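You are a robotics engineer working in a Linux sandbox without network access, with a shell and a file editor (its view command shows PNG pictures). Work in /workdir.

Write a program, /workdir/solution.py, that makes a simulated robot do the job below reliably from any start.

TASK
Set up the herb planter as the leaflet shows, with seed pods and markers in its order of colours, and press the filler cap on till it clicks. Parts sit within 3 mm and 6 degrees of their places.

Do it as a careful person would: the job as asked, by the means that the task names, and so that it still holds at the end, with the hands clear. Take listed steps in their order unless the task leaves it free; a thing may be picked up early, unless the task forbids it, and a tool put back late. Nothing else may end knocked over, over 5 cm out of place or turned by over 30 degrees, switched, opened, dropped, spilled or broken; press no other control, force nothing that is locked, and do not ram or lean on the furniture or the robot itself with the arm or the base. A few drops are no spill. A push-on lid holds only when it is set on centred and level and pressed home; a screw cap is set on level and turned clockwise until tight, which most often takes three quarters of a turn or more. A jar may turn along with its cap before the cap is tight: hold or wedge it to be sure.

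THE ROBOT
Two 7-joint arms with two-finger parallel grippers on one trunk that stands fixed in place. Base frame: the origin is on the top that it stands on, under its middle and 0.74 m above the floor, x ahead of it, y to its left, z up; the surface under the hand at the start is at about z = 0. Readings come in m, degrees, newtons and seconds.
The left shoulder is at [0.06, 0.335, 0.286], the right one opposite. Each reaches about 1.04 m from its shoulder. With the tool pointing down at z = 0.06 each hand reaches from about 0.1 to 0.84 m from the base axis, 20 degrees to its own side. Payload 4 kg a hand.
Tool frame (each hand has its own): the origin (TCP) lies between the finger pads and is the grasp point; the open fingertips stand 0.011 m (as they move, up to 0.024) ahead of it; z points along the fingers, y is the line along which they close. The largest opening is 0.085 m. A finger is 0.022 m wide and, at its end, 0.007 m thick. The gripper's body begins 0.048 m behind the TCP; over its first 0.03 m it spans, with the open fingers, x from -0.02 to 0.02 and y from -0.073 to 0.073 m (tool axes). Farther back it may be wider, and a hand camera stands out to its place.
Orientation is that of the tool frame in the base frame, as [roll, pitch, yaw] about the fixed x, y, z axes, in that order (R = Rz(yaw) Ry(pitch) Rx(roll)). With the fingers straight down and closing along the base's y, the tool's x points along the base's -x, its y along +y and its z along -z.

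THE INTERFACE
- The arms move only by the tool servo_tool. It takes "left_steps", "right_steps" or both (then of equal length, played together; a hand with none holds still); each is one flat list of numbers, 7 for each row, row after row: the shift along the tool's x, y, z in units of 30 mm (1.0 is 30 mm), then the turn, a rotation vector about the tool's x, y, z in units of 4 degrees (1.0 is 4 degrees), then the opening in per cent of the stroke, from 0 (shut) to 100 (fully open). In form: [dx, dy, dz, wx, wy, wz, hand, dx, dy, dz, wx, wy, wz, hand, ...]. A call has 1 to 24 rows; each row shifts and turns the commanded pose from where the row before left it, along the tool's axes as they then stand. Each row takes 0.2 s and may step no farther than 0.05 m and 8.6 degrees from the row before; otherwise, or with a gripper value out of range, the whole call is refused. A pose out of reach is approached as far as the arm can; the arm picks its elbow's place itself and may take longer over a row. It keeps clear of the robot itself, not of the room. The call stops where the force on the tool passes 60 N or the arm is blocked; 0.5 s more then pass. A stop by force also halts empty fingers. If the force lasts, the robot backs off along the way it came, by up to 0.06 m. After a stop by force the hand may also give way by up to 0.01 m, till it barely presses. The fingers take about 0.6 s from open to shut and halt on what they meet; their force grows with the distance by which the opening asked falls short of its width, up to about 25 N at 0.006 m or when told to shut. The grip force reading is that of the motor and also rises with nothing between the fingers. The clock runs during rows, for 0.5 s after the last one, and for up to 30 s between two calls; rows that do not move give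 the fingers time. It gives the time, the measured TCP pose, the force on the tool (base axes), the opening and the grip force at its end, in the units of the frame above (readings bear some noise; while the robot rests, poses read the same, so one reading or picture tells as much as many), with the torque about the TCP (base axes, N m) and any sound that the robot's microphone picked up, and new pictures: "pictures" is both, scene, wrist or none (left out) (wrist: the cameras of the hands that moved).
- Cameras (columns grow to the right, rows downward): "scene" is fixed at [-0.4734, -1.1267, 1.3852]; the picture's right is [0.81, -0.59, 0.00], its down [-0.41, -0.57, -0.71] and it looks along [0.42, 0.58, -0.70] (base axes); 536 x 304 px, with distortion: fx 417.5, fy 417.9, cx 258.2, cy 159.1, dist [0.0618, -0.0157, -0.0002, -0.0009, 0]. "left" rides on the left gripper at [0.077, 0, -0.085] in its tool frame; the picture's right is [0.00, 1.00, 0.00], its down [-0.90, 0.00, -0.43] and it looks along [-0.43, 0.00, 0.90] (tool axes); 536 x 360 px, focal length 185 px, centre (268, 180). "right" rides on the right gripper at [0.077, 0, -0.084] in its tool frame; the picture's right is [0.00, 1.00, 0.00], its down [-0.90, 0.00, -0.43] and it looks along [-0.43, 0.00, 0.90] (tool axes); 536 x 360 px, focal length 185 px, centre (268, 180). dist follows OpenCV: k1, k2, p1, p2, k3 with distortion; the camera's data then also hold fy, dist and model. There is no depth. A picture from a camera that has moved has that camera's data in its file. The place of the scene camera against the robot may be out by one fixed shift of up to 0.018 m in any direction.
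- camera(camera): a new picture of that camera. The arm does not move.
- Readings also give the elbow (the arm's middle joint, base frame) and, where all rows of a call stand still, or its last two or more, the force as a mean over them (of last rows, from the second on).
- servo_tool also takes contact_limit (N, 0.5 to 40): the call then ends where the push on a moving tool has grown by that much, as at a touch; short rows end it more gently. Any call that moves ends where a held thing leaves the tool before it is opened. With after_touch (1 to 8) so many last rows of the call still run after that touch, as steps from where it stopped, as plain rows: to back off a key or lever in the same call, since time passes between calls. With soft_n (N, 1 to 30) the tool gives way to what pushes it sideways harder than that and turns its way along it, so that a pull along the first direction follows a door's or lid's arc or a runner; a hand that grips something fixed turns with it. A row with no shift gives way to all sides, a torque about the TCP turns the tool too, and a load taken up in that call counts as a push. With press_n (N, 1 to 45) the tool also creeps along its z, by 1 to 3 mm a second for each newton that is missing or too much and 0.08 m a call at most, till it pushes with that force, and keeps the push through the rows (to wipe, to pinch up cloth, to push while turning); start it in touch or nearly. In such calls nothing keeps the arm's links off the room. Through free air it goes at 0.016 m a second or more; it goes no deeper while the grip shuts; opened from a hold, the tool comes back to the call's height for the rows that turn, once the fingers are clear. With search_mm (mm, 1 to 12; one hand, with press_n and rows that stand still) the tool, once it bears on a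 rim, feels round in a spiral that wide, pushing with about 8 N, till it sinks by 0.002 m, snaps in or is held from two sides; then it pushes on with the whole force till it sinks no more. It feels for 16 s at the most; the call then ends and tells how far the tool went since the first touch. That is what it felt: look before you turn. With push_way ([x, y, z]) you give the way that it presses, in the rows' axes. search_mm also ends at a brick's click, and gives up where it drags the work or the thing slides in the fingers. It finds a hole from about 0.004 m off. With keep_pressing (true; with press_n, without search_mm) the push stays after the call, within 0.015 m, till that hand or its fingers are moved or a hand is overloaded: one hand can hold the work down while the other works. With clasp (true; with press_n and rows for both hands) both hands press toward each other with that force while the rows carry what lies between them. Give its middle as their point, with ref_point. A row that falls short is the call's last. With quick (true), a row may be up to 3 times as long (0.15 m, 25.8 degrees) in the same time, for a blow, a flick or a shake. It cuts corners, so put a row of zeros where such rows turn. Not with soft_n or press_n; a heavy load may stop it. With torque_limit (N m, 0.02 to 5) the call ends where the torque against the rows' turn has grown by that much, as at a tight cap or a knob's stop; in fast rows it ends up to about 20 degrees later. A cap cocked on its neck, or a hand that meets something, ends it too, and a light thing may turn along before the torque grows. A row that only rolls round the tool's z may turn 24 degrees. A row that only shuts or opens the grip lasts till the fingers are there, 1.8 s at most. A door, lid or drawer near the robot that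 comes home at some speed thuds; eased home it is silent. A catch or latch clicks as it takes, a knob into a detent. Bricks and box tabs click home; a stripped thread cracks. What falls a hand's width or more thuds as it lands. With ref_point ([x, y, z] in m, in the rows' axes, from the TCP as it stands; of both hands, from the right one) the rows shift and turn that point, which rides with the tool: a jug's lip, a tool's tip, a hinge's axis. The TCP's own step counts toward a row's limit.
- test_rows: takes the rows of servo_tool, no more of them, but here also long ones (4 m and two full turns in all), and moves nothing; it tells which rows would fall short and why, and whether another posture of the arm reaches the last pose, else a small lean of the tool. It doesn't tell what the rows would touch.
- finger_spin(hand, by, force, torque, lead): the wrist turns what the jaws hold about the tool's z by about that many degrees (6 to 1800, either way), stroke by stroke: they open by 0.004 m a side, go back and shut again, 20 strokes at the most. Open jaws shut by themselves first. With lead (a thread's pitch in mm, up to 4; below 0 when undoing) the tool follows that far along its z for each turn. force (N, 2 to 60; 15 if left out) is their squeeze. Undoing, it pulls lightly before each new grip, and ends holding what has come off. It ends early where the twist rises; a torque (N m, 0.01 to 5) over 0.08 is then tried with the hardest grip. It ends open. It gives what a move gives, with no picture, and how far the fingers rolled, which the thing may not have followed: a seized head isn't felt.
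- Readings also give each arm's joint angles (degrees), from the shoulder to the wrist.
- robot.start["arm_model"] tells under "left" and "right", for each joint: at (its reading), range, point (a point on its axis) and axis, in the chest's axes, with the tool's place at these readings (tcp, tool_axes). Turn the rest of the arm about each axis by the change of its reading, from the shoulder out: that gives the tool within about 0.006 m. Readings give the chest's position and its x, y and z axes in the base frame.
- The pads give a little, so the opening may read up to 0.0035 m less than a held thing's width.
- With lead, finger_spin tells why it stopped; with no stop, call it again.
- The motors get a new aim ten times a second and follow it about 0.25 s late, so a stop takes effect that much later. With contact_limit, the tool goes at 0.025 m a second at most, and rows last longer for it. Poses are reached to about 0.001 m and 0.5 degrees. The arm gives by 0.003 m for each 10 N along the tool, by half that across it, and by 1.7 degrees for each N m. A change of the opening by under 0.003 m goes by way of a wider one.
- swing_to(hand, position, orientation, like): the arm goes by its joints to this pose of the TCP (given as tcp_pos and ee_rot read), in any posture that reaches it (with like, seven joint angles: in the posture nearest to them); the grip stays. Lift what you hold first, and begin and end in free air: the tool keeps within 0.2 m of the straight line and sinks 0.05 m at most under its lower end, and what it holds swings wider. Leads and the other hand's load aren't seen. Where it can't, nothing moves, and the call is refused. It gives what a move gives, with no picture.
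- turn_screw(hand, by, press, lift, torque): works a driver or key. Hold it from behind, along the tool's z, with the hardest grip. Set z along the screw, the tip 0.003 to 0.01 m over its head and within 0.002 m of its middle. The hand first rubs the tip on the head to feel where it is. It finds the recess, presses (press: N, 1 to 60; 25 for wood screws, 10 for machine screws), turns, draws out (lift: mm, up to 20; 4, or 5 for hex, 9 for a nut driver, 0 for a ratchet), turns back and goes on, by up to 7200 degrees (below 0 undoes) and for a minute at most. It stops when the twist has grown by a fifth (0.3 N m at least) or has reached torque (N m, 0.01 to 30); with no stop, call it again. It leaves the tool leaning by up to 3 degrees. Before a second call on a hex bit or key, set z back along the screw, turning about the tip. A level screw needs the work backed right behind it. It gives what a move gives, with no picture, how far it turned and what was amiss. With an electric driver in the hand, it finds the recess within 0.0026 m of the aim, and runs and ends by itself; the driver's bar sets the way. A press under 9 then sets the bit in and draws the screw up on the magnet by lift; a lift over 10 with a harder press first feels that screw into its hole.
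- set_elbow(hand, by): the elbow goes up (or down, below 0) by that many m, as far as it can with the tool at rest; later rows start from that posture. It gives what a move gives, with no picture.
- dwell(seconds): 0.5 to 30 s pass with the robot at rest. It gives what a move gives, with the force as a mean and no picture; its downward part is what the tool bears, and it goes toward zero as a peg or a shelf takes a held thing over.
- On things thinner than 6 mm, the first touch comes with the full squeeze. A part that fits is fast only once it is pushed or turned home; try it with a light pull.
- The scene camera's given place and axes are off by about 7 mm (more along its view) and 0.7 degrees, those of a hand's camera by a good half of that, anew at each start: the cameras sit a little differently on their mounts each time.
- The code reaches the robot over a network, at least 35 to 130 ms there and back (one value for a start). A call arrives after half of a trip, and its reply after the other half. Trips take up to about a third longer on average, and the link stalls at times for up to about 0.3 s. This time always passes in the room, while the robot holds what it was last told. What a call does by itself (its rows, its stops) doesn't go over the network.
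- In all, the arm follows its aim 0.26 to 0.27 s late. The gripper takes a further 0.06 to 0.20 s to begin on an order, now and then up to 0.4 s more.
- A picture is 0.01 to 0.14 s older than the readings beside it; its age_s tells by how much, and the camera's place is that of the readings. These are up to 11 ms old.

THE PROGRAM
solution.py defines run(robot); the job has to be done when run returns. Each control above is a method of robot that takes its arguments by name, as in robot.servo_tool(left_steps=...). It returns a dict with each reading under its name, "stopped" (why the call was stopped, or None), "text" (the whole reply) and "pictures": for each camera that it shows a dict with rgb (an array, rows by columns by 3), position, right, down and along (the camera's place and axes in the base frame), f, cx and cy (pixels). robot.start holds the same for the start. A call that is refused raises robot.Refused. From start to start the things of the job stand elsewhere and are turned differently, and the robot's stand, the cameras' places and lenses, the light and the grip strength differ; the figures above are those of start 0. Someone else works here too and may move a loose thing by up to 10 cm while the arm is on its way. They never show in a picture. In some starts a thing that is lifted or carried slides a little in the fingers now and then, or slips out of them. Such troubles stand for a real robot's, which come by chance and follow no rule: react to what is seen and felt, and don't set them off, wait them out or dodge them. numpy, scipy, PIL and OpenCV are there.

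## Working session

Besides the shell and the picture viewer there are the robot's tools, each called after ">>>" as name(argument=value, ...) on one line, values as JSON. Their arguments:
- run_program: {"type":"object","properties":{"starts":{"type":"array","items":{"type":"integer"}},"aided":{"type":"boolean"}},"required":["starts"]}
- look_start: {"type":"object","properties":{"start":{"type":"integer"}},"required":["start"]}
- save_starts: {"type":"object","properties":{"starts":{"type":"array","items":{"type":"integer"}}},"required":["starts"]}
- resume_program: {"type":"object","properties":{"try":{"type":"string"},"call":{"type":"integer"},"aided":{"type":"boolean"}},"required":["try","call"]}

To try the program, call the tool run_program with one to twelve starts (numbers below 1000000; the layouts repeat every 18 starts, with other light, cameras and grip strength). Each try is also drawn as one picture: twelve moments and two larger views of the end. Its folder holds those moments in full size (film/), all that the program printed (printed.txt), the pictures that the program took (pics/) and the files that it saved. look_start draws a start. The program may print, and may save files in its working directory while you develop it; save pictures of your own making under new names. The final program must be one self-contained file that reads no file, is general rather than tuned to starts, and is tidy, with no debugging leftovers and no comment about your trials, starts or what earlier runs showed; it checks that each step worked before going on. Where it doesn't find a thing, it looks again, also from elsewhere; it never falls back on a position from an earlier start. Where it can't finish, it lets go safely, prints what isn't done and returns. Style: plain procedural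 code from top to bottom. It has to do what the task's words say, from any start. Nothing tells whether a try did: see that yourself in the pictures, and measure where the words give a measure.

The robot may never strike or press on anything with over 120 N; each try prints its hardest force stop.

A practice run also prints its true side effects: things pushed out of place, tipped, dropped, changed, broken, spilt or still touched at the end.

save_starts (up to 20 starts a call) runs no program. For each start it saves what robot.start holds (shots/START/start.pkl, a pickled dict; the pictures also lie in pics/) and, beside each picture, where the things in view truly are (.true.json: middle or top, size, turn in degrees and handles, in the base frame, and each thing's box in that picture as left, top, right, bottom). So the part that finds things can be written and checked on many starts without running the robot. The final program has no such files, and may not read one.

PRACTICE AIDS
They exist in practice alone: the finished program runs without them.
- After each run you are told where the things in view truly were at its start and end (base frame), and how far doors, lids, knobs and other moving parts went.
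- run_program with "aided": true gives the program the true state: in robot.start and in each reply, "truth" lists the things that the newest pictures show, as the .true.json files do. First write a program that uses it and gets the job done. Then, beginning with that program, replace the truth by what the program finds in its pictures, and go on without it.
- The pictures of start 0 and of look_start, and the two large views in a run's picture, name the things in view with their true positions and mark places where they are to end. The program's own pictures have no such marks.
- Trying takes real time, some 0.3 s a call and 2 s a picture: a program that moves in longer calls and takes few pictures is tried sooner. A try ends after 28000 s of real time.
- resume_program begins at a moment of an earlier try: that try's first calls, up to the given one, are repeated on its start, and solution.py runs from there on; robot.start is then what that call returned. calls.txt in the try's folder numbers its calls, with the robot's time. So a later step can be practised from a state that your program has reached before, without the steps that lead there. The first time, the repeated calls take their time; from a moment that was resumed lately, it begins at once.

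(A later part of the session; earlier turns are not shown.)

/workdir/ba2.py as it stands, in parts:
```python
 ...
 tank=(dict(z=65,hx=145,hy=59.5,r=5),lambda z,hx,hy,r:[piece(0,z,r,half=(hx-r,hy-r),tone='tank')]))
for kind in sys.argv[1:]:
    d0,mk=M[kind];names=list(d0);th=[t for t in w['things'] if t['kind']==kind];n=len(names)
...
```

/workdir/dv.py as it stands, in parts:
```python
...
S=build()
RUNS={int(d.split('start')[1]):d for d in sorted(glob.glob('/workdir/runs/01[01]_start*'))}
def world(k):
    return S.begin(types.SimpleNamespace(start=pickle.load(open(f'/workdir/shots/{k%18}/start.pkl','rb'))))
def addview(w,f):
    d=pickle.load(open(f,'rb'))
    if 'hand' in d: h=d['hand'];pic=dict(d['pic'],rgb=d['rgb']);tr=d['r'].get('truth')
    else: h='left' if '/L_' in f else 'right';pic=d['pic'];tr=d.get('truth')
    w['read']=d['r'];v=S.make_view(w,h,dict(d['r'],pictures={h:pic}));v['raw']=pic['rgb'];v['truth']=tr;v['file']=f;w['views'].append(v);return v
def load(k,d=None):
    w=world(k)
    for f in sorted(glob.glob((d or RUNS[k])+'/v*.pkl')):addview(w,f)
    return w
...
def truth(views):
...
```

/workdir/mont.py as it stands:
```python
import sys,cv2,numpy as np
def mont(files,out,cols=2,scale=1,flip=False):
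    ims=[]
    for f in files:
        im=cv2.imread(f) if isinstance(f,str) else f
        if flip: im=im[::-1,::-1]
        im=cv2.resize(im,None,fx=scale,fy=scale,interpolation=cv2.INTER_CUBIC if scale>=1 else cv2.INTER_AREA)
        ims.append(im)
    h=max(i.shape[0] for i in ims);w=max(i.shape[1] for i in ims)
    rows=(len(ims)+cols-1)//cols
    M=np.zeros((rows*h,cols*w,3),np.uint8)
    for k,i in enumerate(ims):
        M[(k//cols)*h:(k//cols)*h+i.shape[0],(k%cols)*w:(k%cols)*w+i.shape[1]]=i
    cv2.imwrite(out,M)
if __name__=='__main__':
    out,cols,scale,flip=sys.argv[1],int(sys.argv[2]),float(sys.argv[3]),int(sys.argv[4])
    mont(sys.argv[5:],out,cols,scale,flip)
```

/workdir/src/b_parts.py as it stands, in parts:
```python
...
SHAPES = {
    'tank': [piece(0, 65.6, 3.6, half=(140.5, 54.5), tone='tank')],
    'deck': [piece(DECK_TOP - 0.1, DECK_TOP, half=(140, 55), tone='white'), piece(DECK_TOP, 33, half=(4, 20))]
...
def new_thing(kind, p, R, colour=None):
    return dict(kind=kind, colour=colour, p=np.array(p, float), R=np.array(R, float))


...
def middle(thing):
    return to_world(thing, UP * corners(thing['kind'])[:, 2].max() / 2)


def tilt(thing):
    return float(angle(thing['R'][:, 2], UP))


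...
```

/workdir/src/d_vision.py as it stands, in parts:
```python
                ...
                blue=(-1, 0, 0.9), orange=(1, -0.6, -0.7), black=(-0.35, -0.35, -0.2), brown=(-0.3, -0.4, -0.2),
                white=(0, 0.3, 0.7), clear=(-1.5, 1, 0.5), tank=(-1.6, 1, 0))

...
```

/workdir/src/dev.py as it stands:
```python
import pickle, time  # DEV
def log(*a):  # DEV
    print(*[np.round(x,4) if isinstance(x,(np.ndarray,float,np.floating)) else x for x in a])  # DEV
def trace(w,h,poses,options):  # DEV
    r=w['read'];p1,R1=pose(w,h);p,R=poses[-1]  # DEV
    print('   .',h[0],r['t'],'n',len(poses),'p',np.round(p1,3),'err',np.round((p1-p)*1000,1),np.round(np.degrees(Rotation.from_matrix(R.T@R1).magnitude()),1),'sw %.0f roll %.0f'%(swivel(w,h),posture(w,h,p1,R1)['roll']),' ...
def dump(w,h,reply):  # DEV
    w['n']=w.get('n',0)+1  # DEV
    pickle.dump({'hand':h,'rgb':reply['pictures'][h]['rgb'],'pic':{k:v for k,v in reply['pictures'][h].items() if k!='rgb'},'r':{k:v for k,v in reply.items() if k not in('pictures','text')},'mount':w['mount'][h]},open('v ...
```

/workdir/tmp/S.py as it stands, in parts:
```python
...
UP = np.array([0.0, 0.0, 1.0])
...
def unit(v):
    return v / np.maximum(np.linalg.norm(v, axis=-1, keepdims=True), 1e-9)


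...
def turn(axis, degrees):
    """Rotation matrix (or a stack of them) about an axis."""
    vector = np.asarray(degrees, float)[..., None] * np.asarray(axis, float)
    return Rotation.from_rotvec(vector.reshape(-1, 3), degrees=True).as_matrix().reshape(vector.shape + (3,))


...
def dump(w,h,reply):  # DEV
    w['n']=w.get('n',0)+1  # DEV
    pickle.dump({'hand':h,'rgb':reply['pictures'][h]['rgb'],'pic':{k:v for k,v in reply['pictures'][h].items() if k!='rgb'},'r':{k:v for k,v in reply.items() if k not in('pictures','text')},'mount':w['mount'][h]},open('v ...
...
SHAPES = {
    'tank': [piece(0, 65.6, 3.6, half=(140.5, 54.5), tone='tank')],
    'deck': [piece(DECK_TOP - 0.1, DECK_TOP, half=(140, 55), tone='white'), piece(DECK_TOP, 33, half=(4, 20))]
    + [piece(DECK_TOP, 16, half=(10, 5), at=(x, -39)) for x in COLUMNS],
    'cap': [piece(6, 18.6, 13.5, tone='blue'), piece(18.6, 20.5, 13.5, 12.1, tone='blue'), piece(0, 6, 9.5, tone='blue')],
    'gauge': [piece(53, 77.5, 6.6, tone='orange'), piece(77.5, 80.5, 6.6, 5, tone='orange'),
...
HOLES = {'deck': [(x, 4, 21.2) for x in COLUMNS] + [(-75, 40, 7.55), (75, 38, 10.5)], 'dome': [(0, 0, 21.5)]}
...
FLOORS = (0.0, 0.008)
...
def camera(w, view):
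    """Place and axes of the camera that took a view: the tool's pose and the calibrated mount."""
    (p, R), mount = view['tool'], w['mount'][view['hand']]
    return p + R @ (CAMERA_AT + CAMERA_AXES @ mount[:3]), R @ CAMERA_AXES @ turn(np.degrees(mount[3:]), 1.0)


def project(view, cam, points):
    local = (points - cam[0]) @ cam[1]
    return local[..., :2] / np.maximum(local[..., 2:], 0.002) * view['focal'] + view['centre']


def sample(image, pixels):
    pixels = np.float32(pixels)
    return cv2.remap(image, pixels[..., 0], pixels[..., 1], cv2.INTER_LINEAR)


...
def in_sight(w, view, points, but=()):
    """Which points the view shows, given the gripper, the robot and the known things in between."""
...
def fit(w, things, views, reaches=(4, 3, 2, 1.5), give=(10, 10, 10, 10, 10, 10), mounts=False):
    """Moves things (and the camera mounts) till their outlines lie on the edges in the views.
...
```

View /workdir/tmp/m.png

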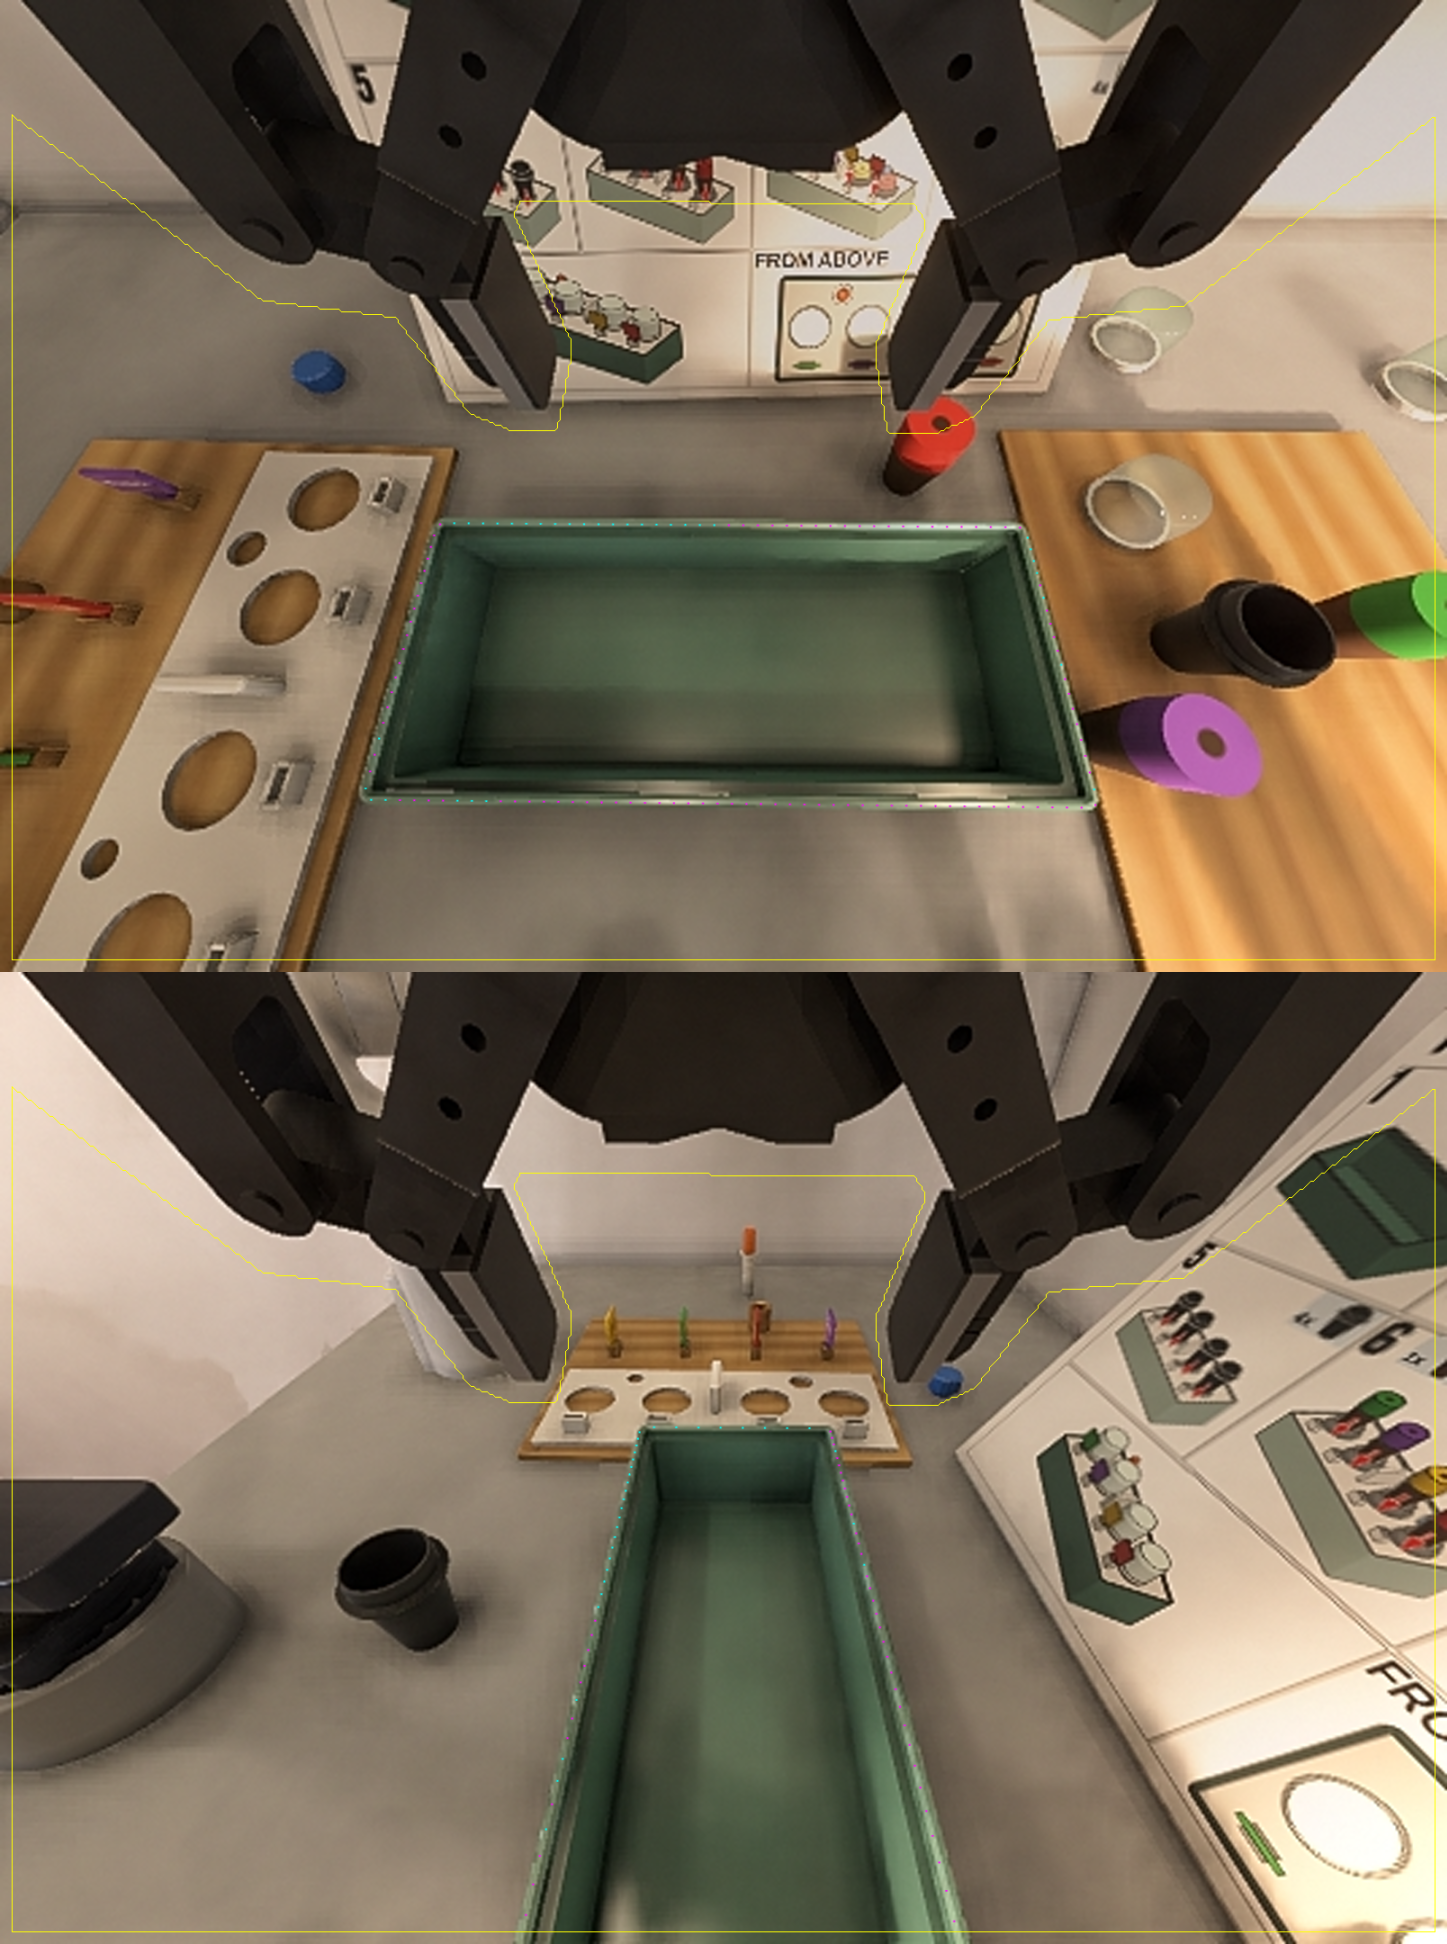

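```bash
cd /workdir; sed -i 's/^for kind in sys.argv\[1:\]:/import os\nif "C" in os.environ:S.CONTRAST[sys.argv[1]]=eval(os.environ["C"])\nfor kind in sys.argv[1:]:/' ba2.py; (C="(-2.5,2.5,0)" python ba2.py tank & C="(-2.5,2,0.5)" python ba2.py tank; wait;  C="(-2,3,-1)" python ba2.py tank & C="(-3,2.7,0)" python ba2.py tank; wait)
```

```text
tank 24 rms 0.22 {'z': 66.8, 'hx': 144.5, 'hy': 59.6, 'r': 5.3} [ 0.5  0.5 -0.1]
tank 24 rms 0.22 {'z': 66.9, 'hx': 144.5, 'hy': 59.6, 'r': 5.3} [ 0.5  0.5 -0.1]
tank 23 rms 0.25 {'z': 66.7, 'hx': 144.7, 'hy': 59.8, 'r': 6.1} [ 0.6  0.5 -0.1]
tank 24 rms 0.23 {'z': 67.0, 'hx': 144.5, 'hy': 59.7, 'r': 5.5} [ 0.6  0.5 -0.1]
```

```bash
cd /workdir; sed -i 's/tank=(dict(z=65,hx=145,hy=59.5,r=5),lambda z,hx,hy,r:\[piece(0,z,r,half=(hx-r,hy-r),tone=.tank.)\]))/tank=(dict(z=66,hx=145,hy=59.5,r=5,r0=5),lambda z,hx,hy,r,r0:[piece(0,z,r0,r,half=(hx-r,hy-r),tone="tank")]))/' ba2.py; sed -i 's/tank=(-1.6, 1, 0)/tank=(-2.5, 2.3, 0.2)/' src/d_vision.py; python ba2.py tank
```

```text
tank 24 rms 0.21 {'z': 66.1, 'hx': 145.3, 'hy': 59.8, 'r': 5.4, 'r0': 3.6} [ 0.6  0.8 -0.1]
```

```bash
cd /workdir; sed -i "s/piece(0, 65.6, 3.6, half=(140.5, 54.5), tone='tank')/piece(0, 66.1, 3.6, 5.3, half=(140, 54.5), tone='tank')/" src/b_parts.py
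cat > t2.py <<'E'
from dv import *
ims=[]
for k in sorted(RUNS):
    w=load(k);T=truth(w['views']);d=[t for t in T if t['kind']=='deck']
    print(k,len(T),[(t['c'],round(np.degrees(np.arctan2(t['R'][1,0],t['R'][0,0]))),t['tilt']) for t in d])
    if k in(3,8,10):ims+=[w['views'][i]['raw'][::-1,::-1,::-1] for i in(2,13,15)]
mont(ims,'tmp/m.png',3,1)
E
python t2.py
```

```text
0 19 [(array([0.302, 0.226, 0.025]), -1, 0)]
1 16 [(array([0.367, 0.075, 0.025]), 0, 0)]
2 19 [(array([0.343, 0.084, 0.025]), -3, 0)]
3 16 [(array([0.213, 0.067, 0.024]), -1, 3)]
4 17 [(array([0.33 , 0.094, 0.025]), -4, 0)]
5 16 [(array([0.367, 0.075, 0.025]), 0, 0)]
6 16 [(array([0.354, 0.073, 0.025]), -1, 0)]
7 16 [(array([0.357, 0.082, 0.025]), 5, 0)]
8 17 [(array([ 0.169, -0.114,  0.021]), 68, 2)]
9 16 [(array([0.367, 0.125, 0.025]), 0, 0)]
10 18 [(array([0.33 , 0.451, 0.025]), -177, 0)]
11 16 [(array([0.367, 0.075, 0.025]), 0, 0)]
12 17 [(array([0.367, 0.075, 0.025]), 0, 0)]
13 18 [(array([0.304, 0.241, 0.025]), 3, 0)]
14 18 [(array([0.365, 0.308, 0.025]), 1, 0)]
15 18 [(array([0.285, 0.139, 0.025]), -7, 0)]
```

View /workdir/tmp/m.png

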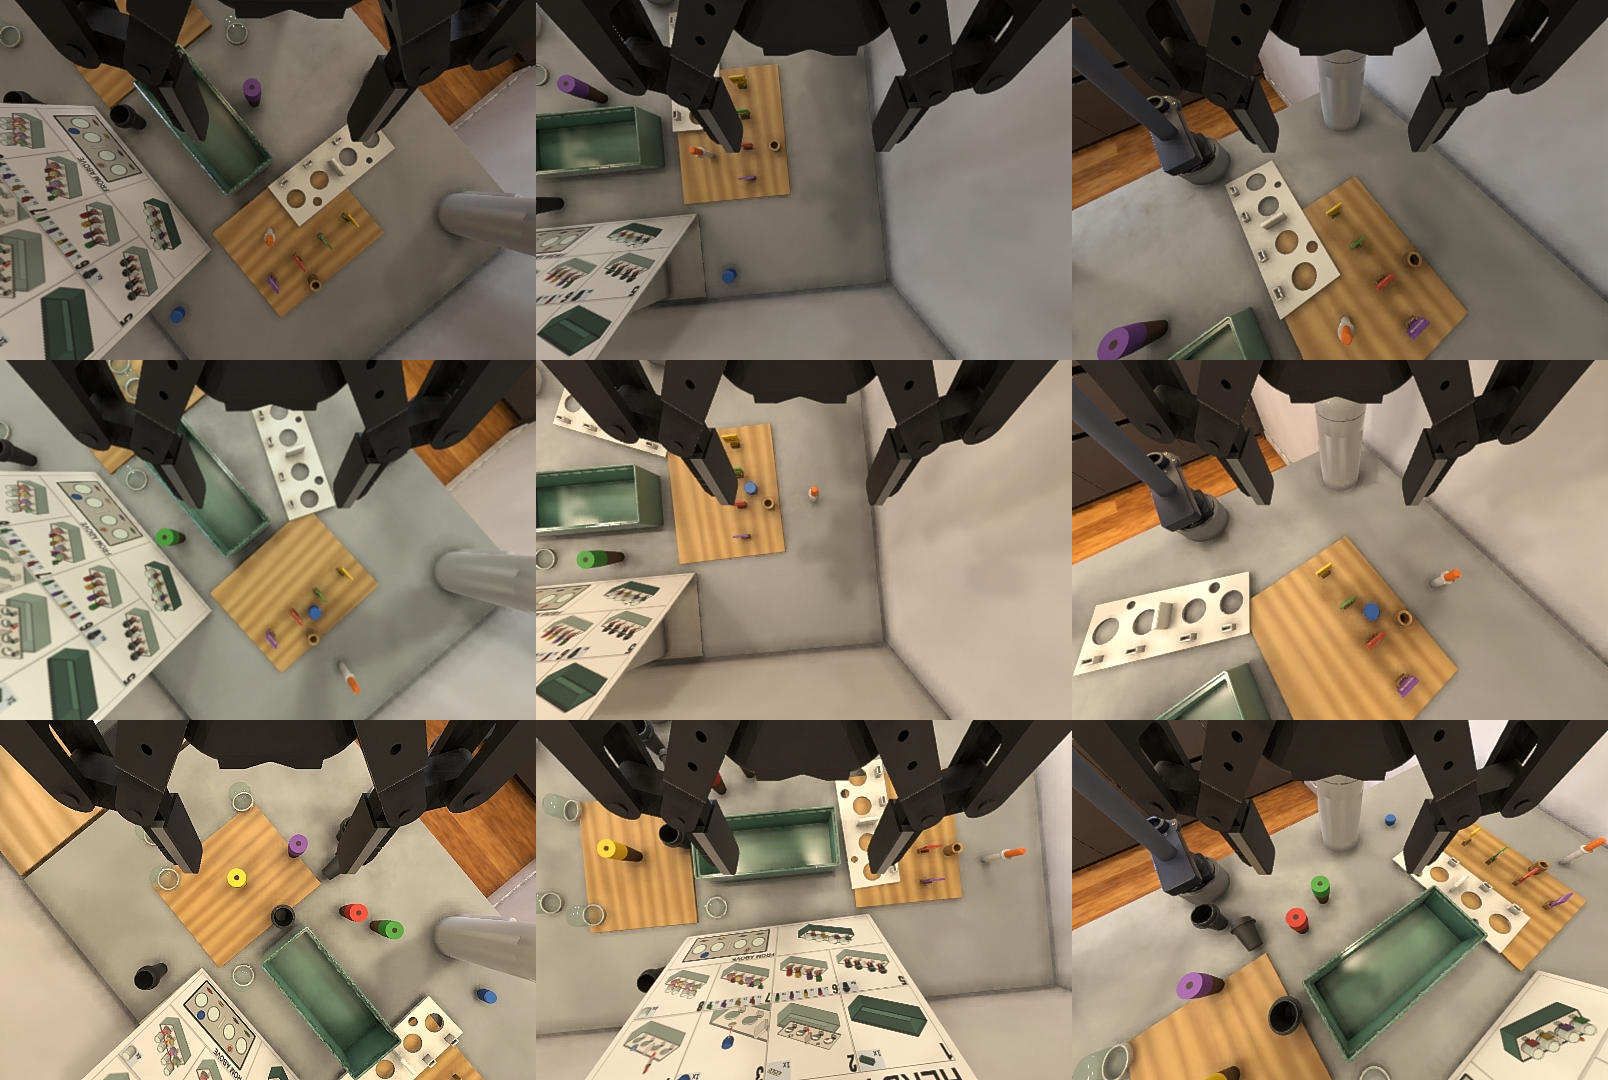

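```bash
cd /workdir; cat > src/e_finding.py <<'E'
# ---------------------------------------------------------------- finding things

TABLE = (np.array([-0.12, -0.9]), np.array([0.82, 0.9]))
# Hue, its leeway and the least saturation of each colour.
HUES = dict(red=(2, 13, 0.45), orange=(22, 9, 0.68), yellow=(50, 10, 0.62), green=(115, 25, 0.45),
            blue=(217, 20, 0.42), purple=(283, 30, 0.32), tank=(140, 55, 0.12))


def ramp(x, low, high):
    return np.clip((x - low) / (high - low), 0, 1)


def tone_map(rgb, tone):
    """How much each pixel looks like a tone, from 0 to 1."""
    hue, saturation, value = cv2.split(cv2.cvtColor(rgb, cv2.COLOR_RGB2HSV))
    if tone == 'black':
        return ramp(value, 75, 50) * ramp(value * saturation, 24, 14)
    if tone == 'white':
        return rgb[..., 2] / 255
    if tone == 'ring':
        ridge = cv2.morphologyEx(rgb[..., 2], cv2.MORPH_TOPHAT, np.ones((7, 7), np.uint8))
        return ramp(ridge / (value + 20), 0.02, 0.16)
    centre, leeway, least = HUES[tone]
    return (ramp(abs((hue - centre + 180) % 360 - 180), leeway * 1.25, leeway * 0.75)
            * ramp(saturation, least - 0.06, least + 0.06) * ramp(value, 15, 35))


def agreement(w, views, tone, points, sights=None):
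    """How far the views that show these points (rows, columns, 3) agree that they have the tone."""
    total, weight = np.zeros((2,) + points.shape[:2], np.float32)
    for view, sight in zip(views, sights or itertools.repeat(1)):
        if tone not in view:
            view[tone] = np.uint8(255 * np.clip(tone_map(view['rgb'], tone), 0, 1))
        if np.any(sight):
            pixels = project(view, camera(w, view), points)
            shown = sample(view['free'], pixels) * sight
            total += sample(view[tone], pixels) * shown / 255
            weight += shown
    return total / (weight + 0.3)


def grid(area, step, z):
    x, y = np.meshgrid(*[np.arange(a, b, step) for a, b in zip(*area)], indexing='ij')
    return np.float32(np.dstack([x, y, np.full_like(x, z)]))


def sights_of(w, views, area, step, z):
    """For each view, which cells of a grid it shows."""
    coarse, size = grid(area, 0.015, z), grid(area, step, z).shape[1::-1]
    return [cv2.resize(np.float32(in_sight(w, view, coarse.reshape(-1, 3))).reshape(coarse.shape[:2]), size) for view in views]


def find_large(w, views, kind, area=TABLE):
    """The tank or the deck, by its shape from above."""
    plate = SHAPES[kind][0]
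    z, (length, breadth) = plate['rings'][1, 0, 2], plate['rings'][1].max(0)[:2]
    floor = FLOORS[1] * 0.7 * (kind == 'deck')
    cells = grid(area, 0.004, z + floor)
    seen = agreement(w, views, plate['tone'], cells, sights_of(w, views, area, 0.004, z + floor))
    seen = np.pad(seen, 42, mode='edge')
    around, found = grid(([-0.168] * 2, [0.17] * 2), 0.004, 0), []
    for yaw in range(0, 180, 3):
        x, y, _ = (around @ turn(UP, yaw)).transpose(2, 0, 1)
        outside = np.maximum(abs(x) - length, abs(y) - breadth)
        inside = outside < 0
        for hole_x, _, radius in np.array(HOLES.get(kind, [])[:4]) / 1000:
            inside &= np.hypot(x - hole_x, y) > radius
        counted = (outside < 0.008) if kind == 'deck' else (abs(outside) < 0.02)
        kernel = np.float32(counted * (inside - inside[counted].mean()))
        score = cv2.matchTemplate(seen, kernel, cv2.TM_CCORR) / (kernel ** 2).sum()
        best = np.unravel_index(score.argmax(), score.shape)
        found.append((score[best], yaw, np.r_[cells[best][:2], floor]))
    _, yaw, p = max(found, key=lambda each: each[0])
    trials = [new_thing(kind, p, turn(UP, yaw - half)) for half in ((0, 180) if kind == 'deck' else (180,))]
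    for trial in trials:
        fit(w, [trial], views, (8, 6, 4, 3), give=(10, 10, 3, 2, 2, 5))
    return max(trials, key=lambda trial: trial['match'])


E
cat > t4.py <<'E'
from dv import *
for k in map(int,sys.argv[1:]):
    w=load(k);V=w['views'];T=truth(V);t0=time.time()
    tank=S.find_large(w,V,'tank');w['things'].append(tank);deck=S.find_large(w,V,'deck');w['things'].append(deck);m0=(tank['match'],deck['match']);t1=time.time()
    S.fit(w,[tank,deck],V,(8,6,5,4,3,2,1.5,1.5),mounts=True)
    d=[t for t in T if t['kind']=='deck'][0];yaw=lambda t:round(np.degrees(np.arctan2(t['R'][1,0],t['R'][0,0])),1)
    print(k,'%.1f %.1f'%(t1-t0,time.time()-t1),np.round(m0,2),'tank',np.round(tank['p']*1000,1),yaw(tank),round(S.tilt(tank),1),round(tank['match'],2),'deck',np.round((S.middle(deck)-d['c'])*1000,1),yaw(deck),yaw(d),round(S.tilt(deck),1),round(deck['match'],2),*[np.round(m*1000).astype(int) for m in w['mount'].values()])
    pickle.dump((w['mount'],w['things']),open(f'tmp/cal{k}.pkl','wb'))
E
export OMP_NUM_THREADS=1 OPENBLAS_NUM_THREADS=1; (python t4.py 0 1 2 3 4 5 6 7 > tmp/a.txt 2>&1 & sleep 2; python t4.py 8 9 10 11 12 13 14 15 > tmp/b.txt 2>&1; wait); cat tmp/a.txt tmp/b.txt
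```

```text
0 4.7 1.8 [0.52 0.55] tank [316.4 -22.5   0.2] -90.1 0.2 0.88 deck [-0.3  0.  -0.3] -1.2 -1.0 0.1 0.97 [-2 -2 -4  2  8 -2] [-1  2 -6  2  5 -6]
1 4.2 1.7 [0.43 0.3 ] tank [ 366.9 -172.     0.7] -90.0 0.3 0.85 deck [-0.3 -0.1  0.2] 0.0 0.0 0.1 0.96 [ 1  5  2  0 -5  1] [-5 -4  5 -1  6 -3]
2 4.6 1.9 [0.47 0.32] tank [ 366.8 -172.1    0.3] -89.9 0.1 0.83 deck [ 0.   0.  -0.1] -3.3 -3.0 0.1 0.94 [ 4  1 -9 -2  1  2] [ 0 -2 -4  3 -3  0]
3 4.2 1.7 [0.37 0.34] tank [ 366.5 -172.3    0.2] -90.0 0.2 0.82 deck [ 0.  -0.   0.9] -1.1 -1.0 3.2 0.94 [2 4 0 3 4 4] [ 6 -2  9 -1 -1 -5]
4 4.3 1.8 [0.47 0.65] tank [ 366.8 -172.3    0.1] -90.0 0.2 0.83 deck [-0.5 -0.7  0.2] -3.9 -4.0 0.2 0.96 [0 2 1 0 1 5] [ 1  5  3 -1 -9  5]
5 4.2 1.8 [0.51 0.59] tank [ 366.4 -172.     0.6] -90.0 0.3 0.84 deck [-0.1 -0.2 -0.2] 0.0 0.0 0.1 0.95 [ 1  2 -2 -2  2 -3] [-1 -1 -3  2  0 -1]
6 4.2 1.6 [0.39 0.38] tank [ 366.7 -172.2   -0. ] -90.0 0.1 0.83 deck [ 0.3 -0.3 -0.3] -1.1 -1.0 0.1 0.94 [ 2  2 -8  3 -3 -2] [-3 -3  1  0 15 -9]
7 4.3 1.8 [0.42 0.57] tank [ 366.2 -172.5    0.4] -90.0 0.6 0.79 deck [-0.5 -0.4  0.4] 4.9 5.0 0.3 0.91 [ 1  1 -1  1  0 -4] [ -2   1   3  -3 -10   6]
8 4.5 1.7 [0.66 0.79] tank [ 366.8 -172.1    0.2] -90.0 0.2 0.81 deck [-0.2  0.1 -0.2] 68.1 68.0 1.6 0.95 [-2 -2  0 -4 -1 -1] [ 2  1 -1  2 -1  3]
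9 4.3 2.0 [0.37 0.38] tank [ 366.4 -122.5    0.3] -90.0 0.0 0.85 deck [-0.3 -0.   0. ] -0.0 0.0 0.1 0.96 [ 1  2 -2  0  6  3] [-1 -2  7  6 -1  0]
10 3.8 1.3 [0.52 0.68] tank [366.9 228.6   0.2] -90.0 0.4 0.86 deck [-0.4  0.4  0.2] -176.5 -177.0 0.3 0.94 [ 0  5 -1  4 -1  6] [ 1  5  8  4  2 -7]
11 4.3 1.7 [0.48 0.42] tank [ 366.4 -172.     1.2] -90.0 0.3 0.83 deck [-0.3 -0.1  0.4] -0.0 0.0 0.1 0.96 [ 4  4 -5  4  6 -2] [-3  3 -2  3 -2 -1]
12 4.2 1.7 [0.52 0.52] tank [ 366.1 -171.9    0.8] -90.0 0.5 0.82 deck [-0.3 -0.   0.1] 0.0 0.0 0.0 0.95 [ 1  2  4  5 -3  5] [ 0 -2 -2  3  1  3]
13 4.0 1.5 [0.56 0.69] tank [316.3 -22.5   0. ] -90.0 0.4 0.84 deck [ 0.2 -0.3 -0.3] 3.3 3.0 0.5 0.95 [-5  0 -3  1  3  4] [ 1 -1 -8  5  2 -3]
14 4.1 1.5 [0.57 0.6 ] tank [366.   27.9   0.5] -90.0 0.7 0.83 deck [-0.4 -0.2  0. ] 0.6 1.0 0.3 0.92 [ 3 -3  5 -5 -2  3] [ 0  1  2  3 -2 -6]
15 4.4 1.7 [0.56 0.44] tank [ 316.9 -122.5    0.9] -90.0 0.2 0.84 deck [0.2 0.1 0.2] -7.1 -7.0 0.2 0.97 [-2  1 -2 -5  6 -7] [ 0  2  6 -2 -2  7]
```

```bash
cd /workdir
cat >> dv.py <<'E'
def loadcal(k):
    w=world(k);w['mount'],w['things']=pickle.load(open(f'/workdir/tmp/cal{k}.pkl','rb'))
    for f in sorted(glob.glob(RUNS[k]+'/v*.pkl')):addview(w,f)
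    return w
E
cat > t2.py <<'E'
from dv import *
ims=[]
for k in (0,1,3,8,10,13,14,15,9):
    w=world(k);v=addview(w,RUNS[k]+'/v001.pkl');ims.append(v['raw'][::-1,::-1,::-1])
mont(ims,'tmp/m.png',3,1.15)
E
python t2.py
```

```text
(no output)
```

View /workdir/tmp/m.png

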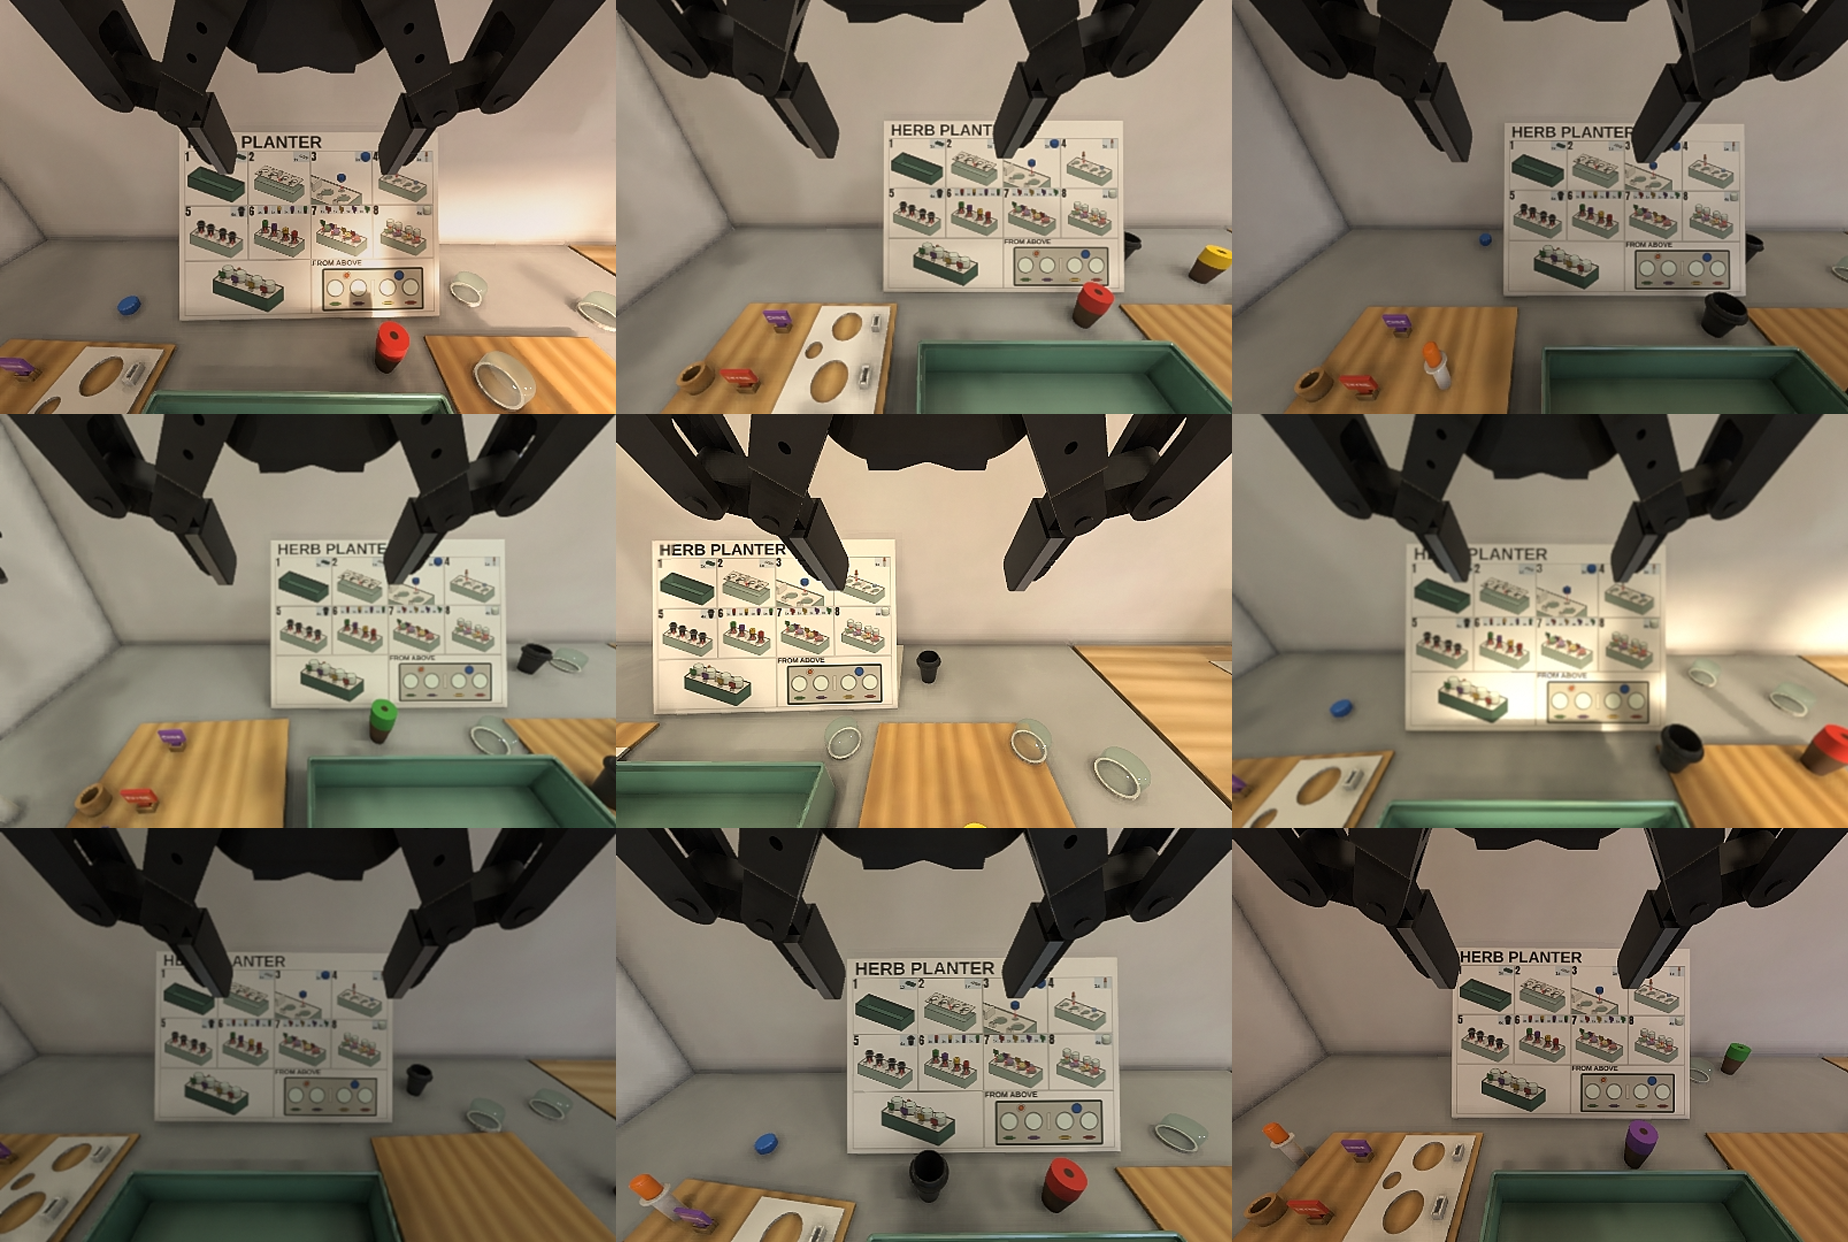

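```bash
cd /workdir; cat > t5.py <<'E'
from dv import *
from scipy.optimize import minimize
def axes(yaw,lean):return S.turn(S.UP,yaw)@S.turn([0,1,0],lean)@np.array([[0,-1,0],[0,0,1],[-1,0,0]]).T
def ink(v):
    g=v['rgb'].mean(2);c=cv2.morphologyEx(g,cv2.MORPH_CLOSE,np.ones((25,25),np.uint8));return 1-g/(c+10)
ims=[]
for k in map(int,sys.argv[1:]):
    w=loadcal(k);tank=w['things'][0];V=[v for v in w['views']]
    for v in V:v['ink']=cv2.GaussianBlur(ink(v),(0,0),1.0)
    def warp(q,step,key):
        R=axes(q[1],q[2]);p=np.r_[tank['p'][0]+q[0]/1000,tank['p'][1],0];P=p+S.grid(([-0.25,0],[0.25,0.33]),step,0)@R.T;out=[]
        for v in V:
            cam=S.camera(w,v)
            if S.unit(cam[0]-P.mean((0,1)))@R[:,2]<0.45:continue
            uv=S.project(v,cam,P);m=S.sample(v['free'],uv)
            if m.mean()>0.1:out.append((S.sample(v[key],uv),m))
        return out
    def score(q):
        o=warp(q,0.005,'ink');I=np.array([(a-0.17)*m for a,m in o]);M=np.array([m for a,m in o]);n=M.sum(0)
        return -(I.sum(0)**2-(I**2).sum(0)).sum()/(((I**2).sum(0)*(n-1).clip(0)).sum()+1)
    t=time.time();q=min(([x,0,l] for x in range(120,300,8) for l in(20,30,40)),key=score);r=minimize(score,q,method='Nelder-Mead',options=dict(initial_simplex=np.array(q)+np.vstack([np.zeros(3),np.diag([5,3,4])]),xatol=0.3,fatol=0.01));print(k,q,r.x,r.fun,time.time()-t)
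    o=warp(r.x,0.0006,'rgb');im=sum(a*m[...,None] for a,m in o)/(sum(m for a,m in o)[...,None]+1e-3);ims.append(np.uint8(im.clip(0,255)).transpose(1,0,2)[::-1,:,::-1])
mont(ims,'tmp/m.png',2,1)
E
python t5.py 0 1 3 8 10 14
```

```text
0 [176, 0, 30] [173.5345   1.7313  29.9023] -0.8979647755622864 2.9190518856048584
1 [168, 0, 30] [170.7875   0.2545  29.7714] -0.8283938765525818 2.644275188446045
3 [168, 0, 30] [171.4661   0.2508  29.7948] -0.8104532957077026 2.568633556365967
8 [168, 0, 30] [170.7267   0.1716  29.9737] -0.8516362309455872 2.667597532272339
10 [168, 0, 30] [169.3647   1.8129  30.5444] -0.8223856687545776 2.339747667312622
14 [168, 0, 30] [172.1026  -0.2459  29.55  ] -0.8807935118675232 2.7099790573120117
```

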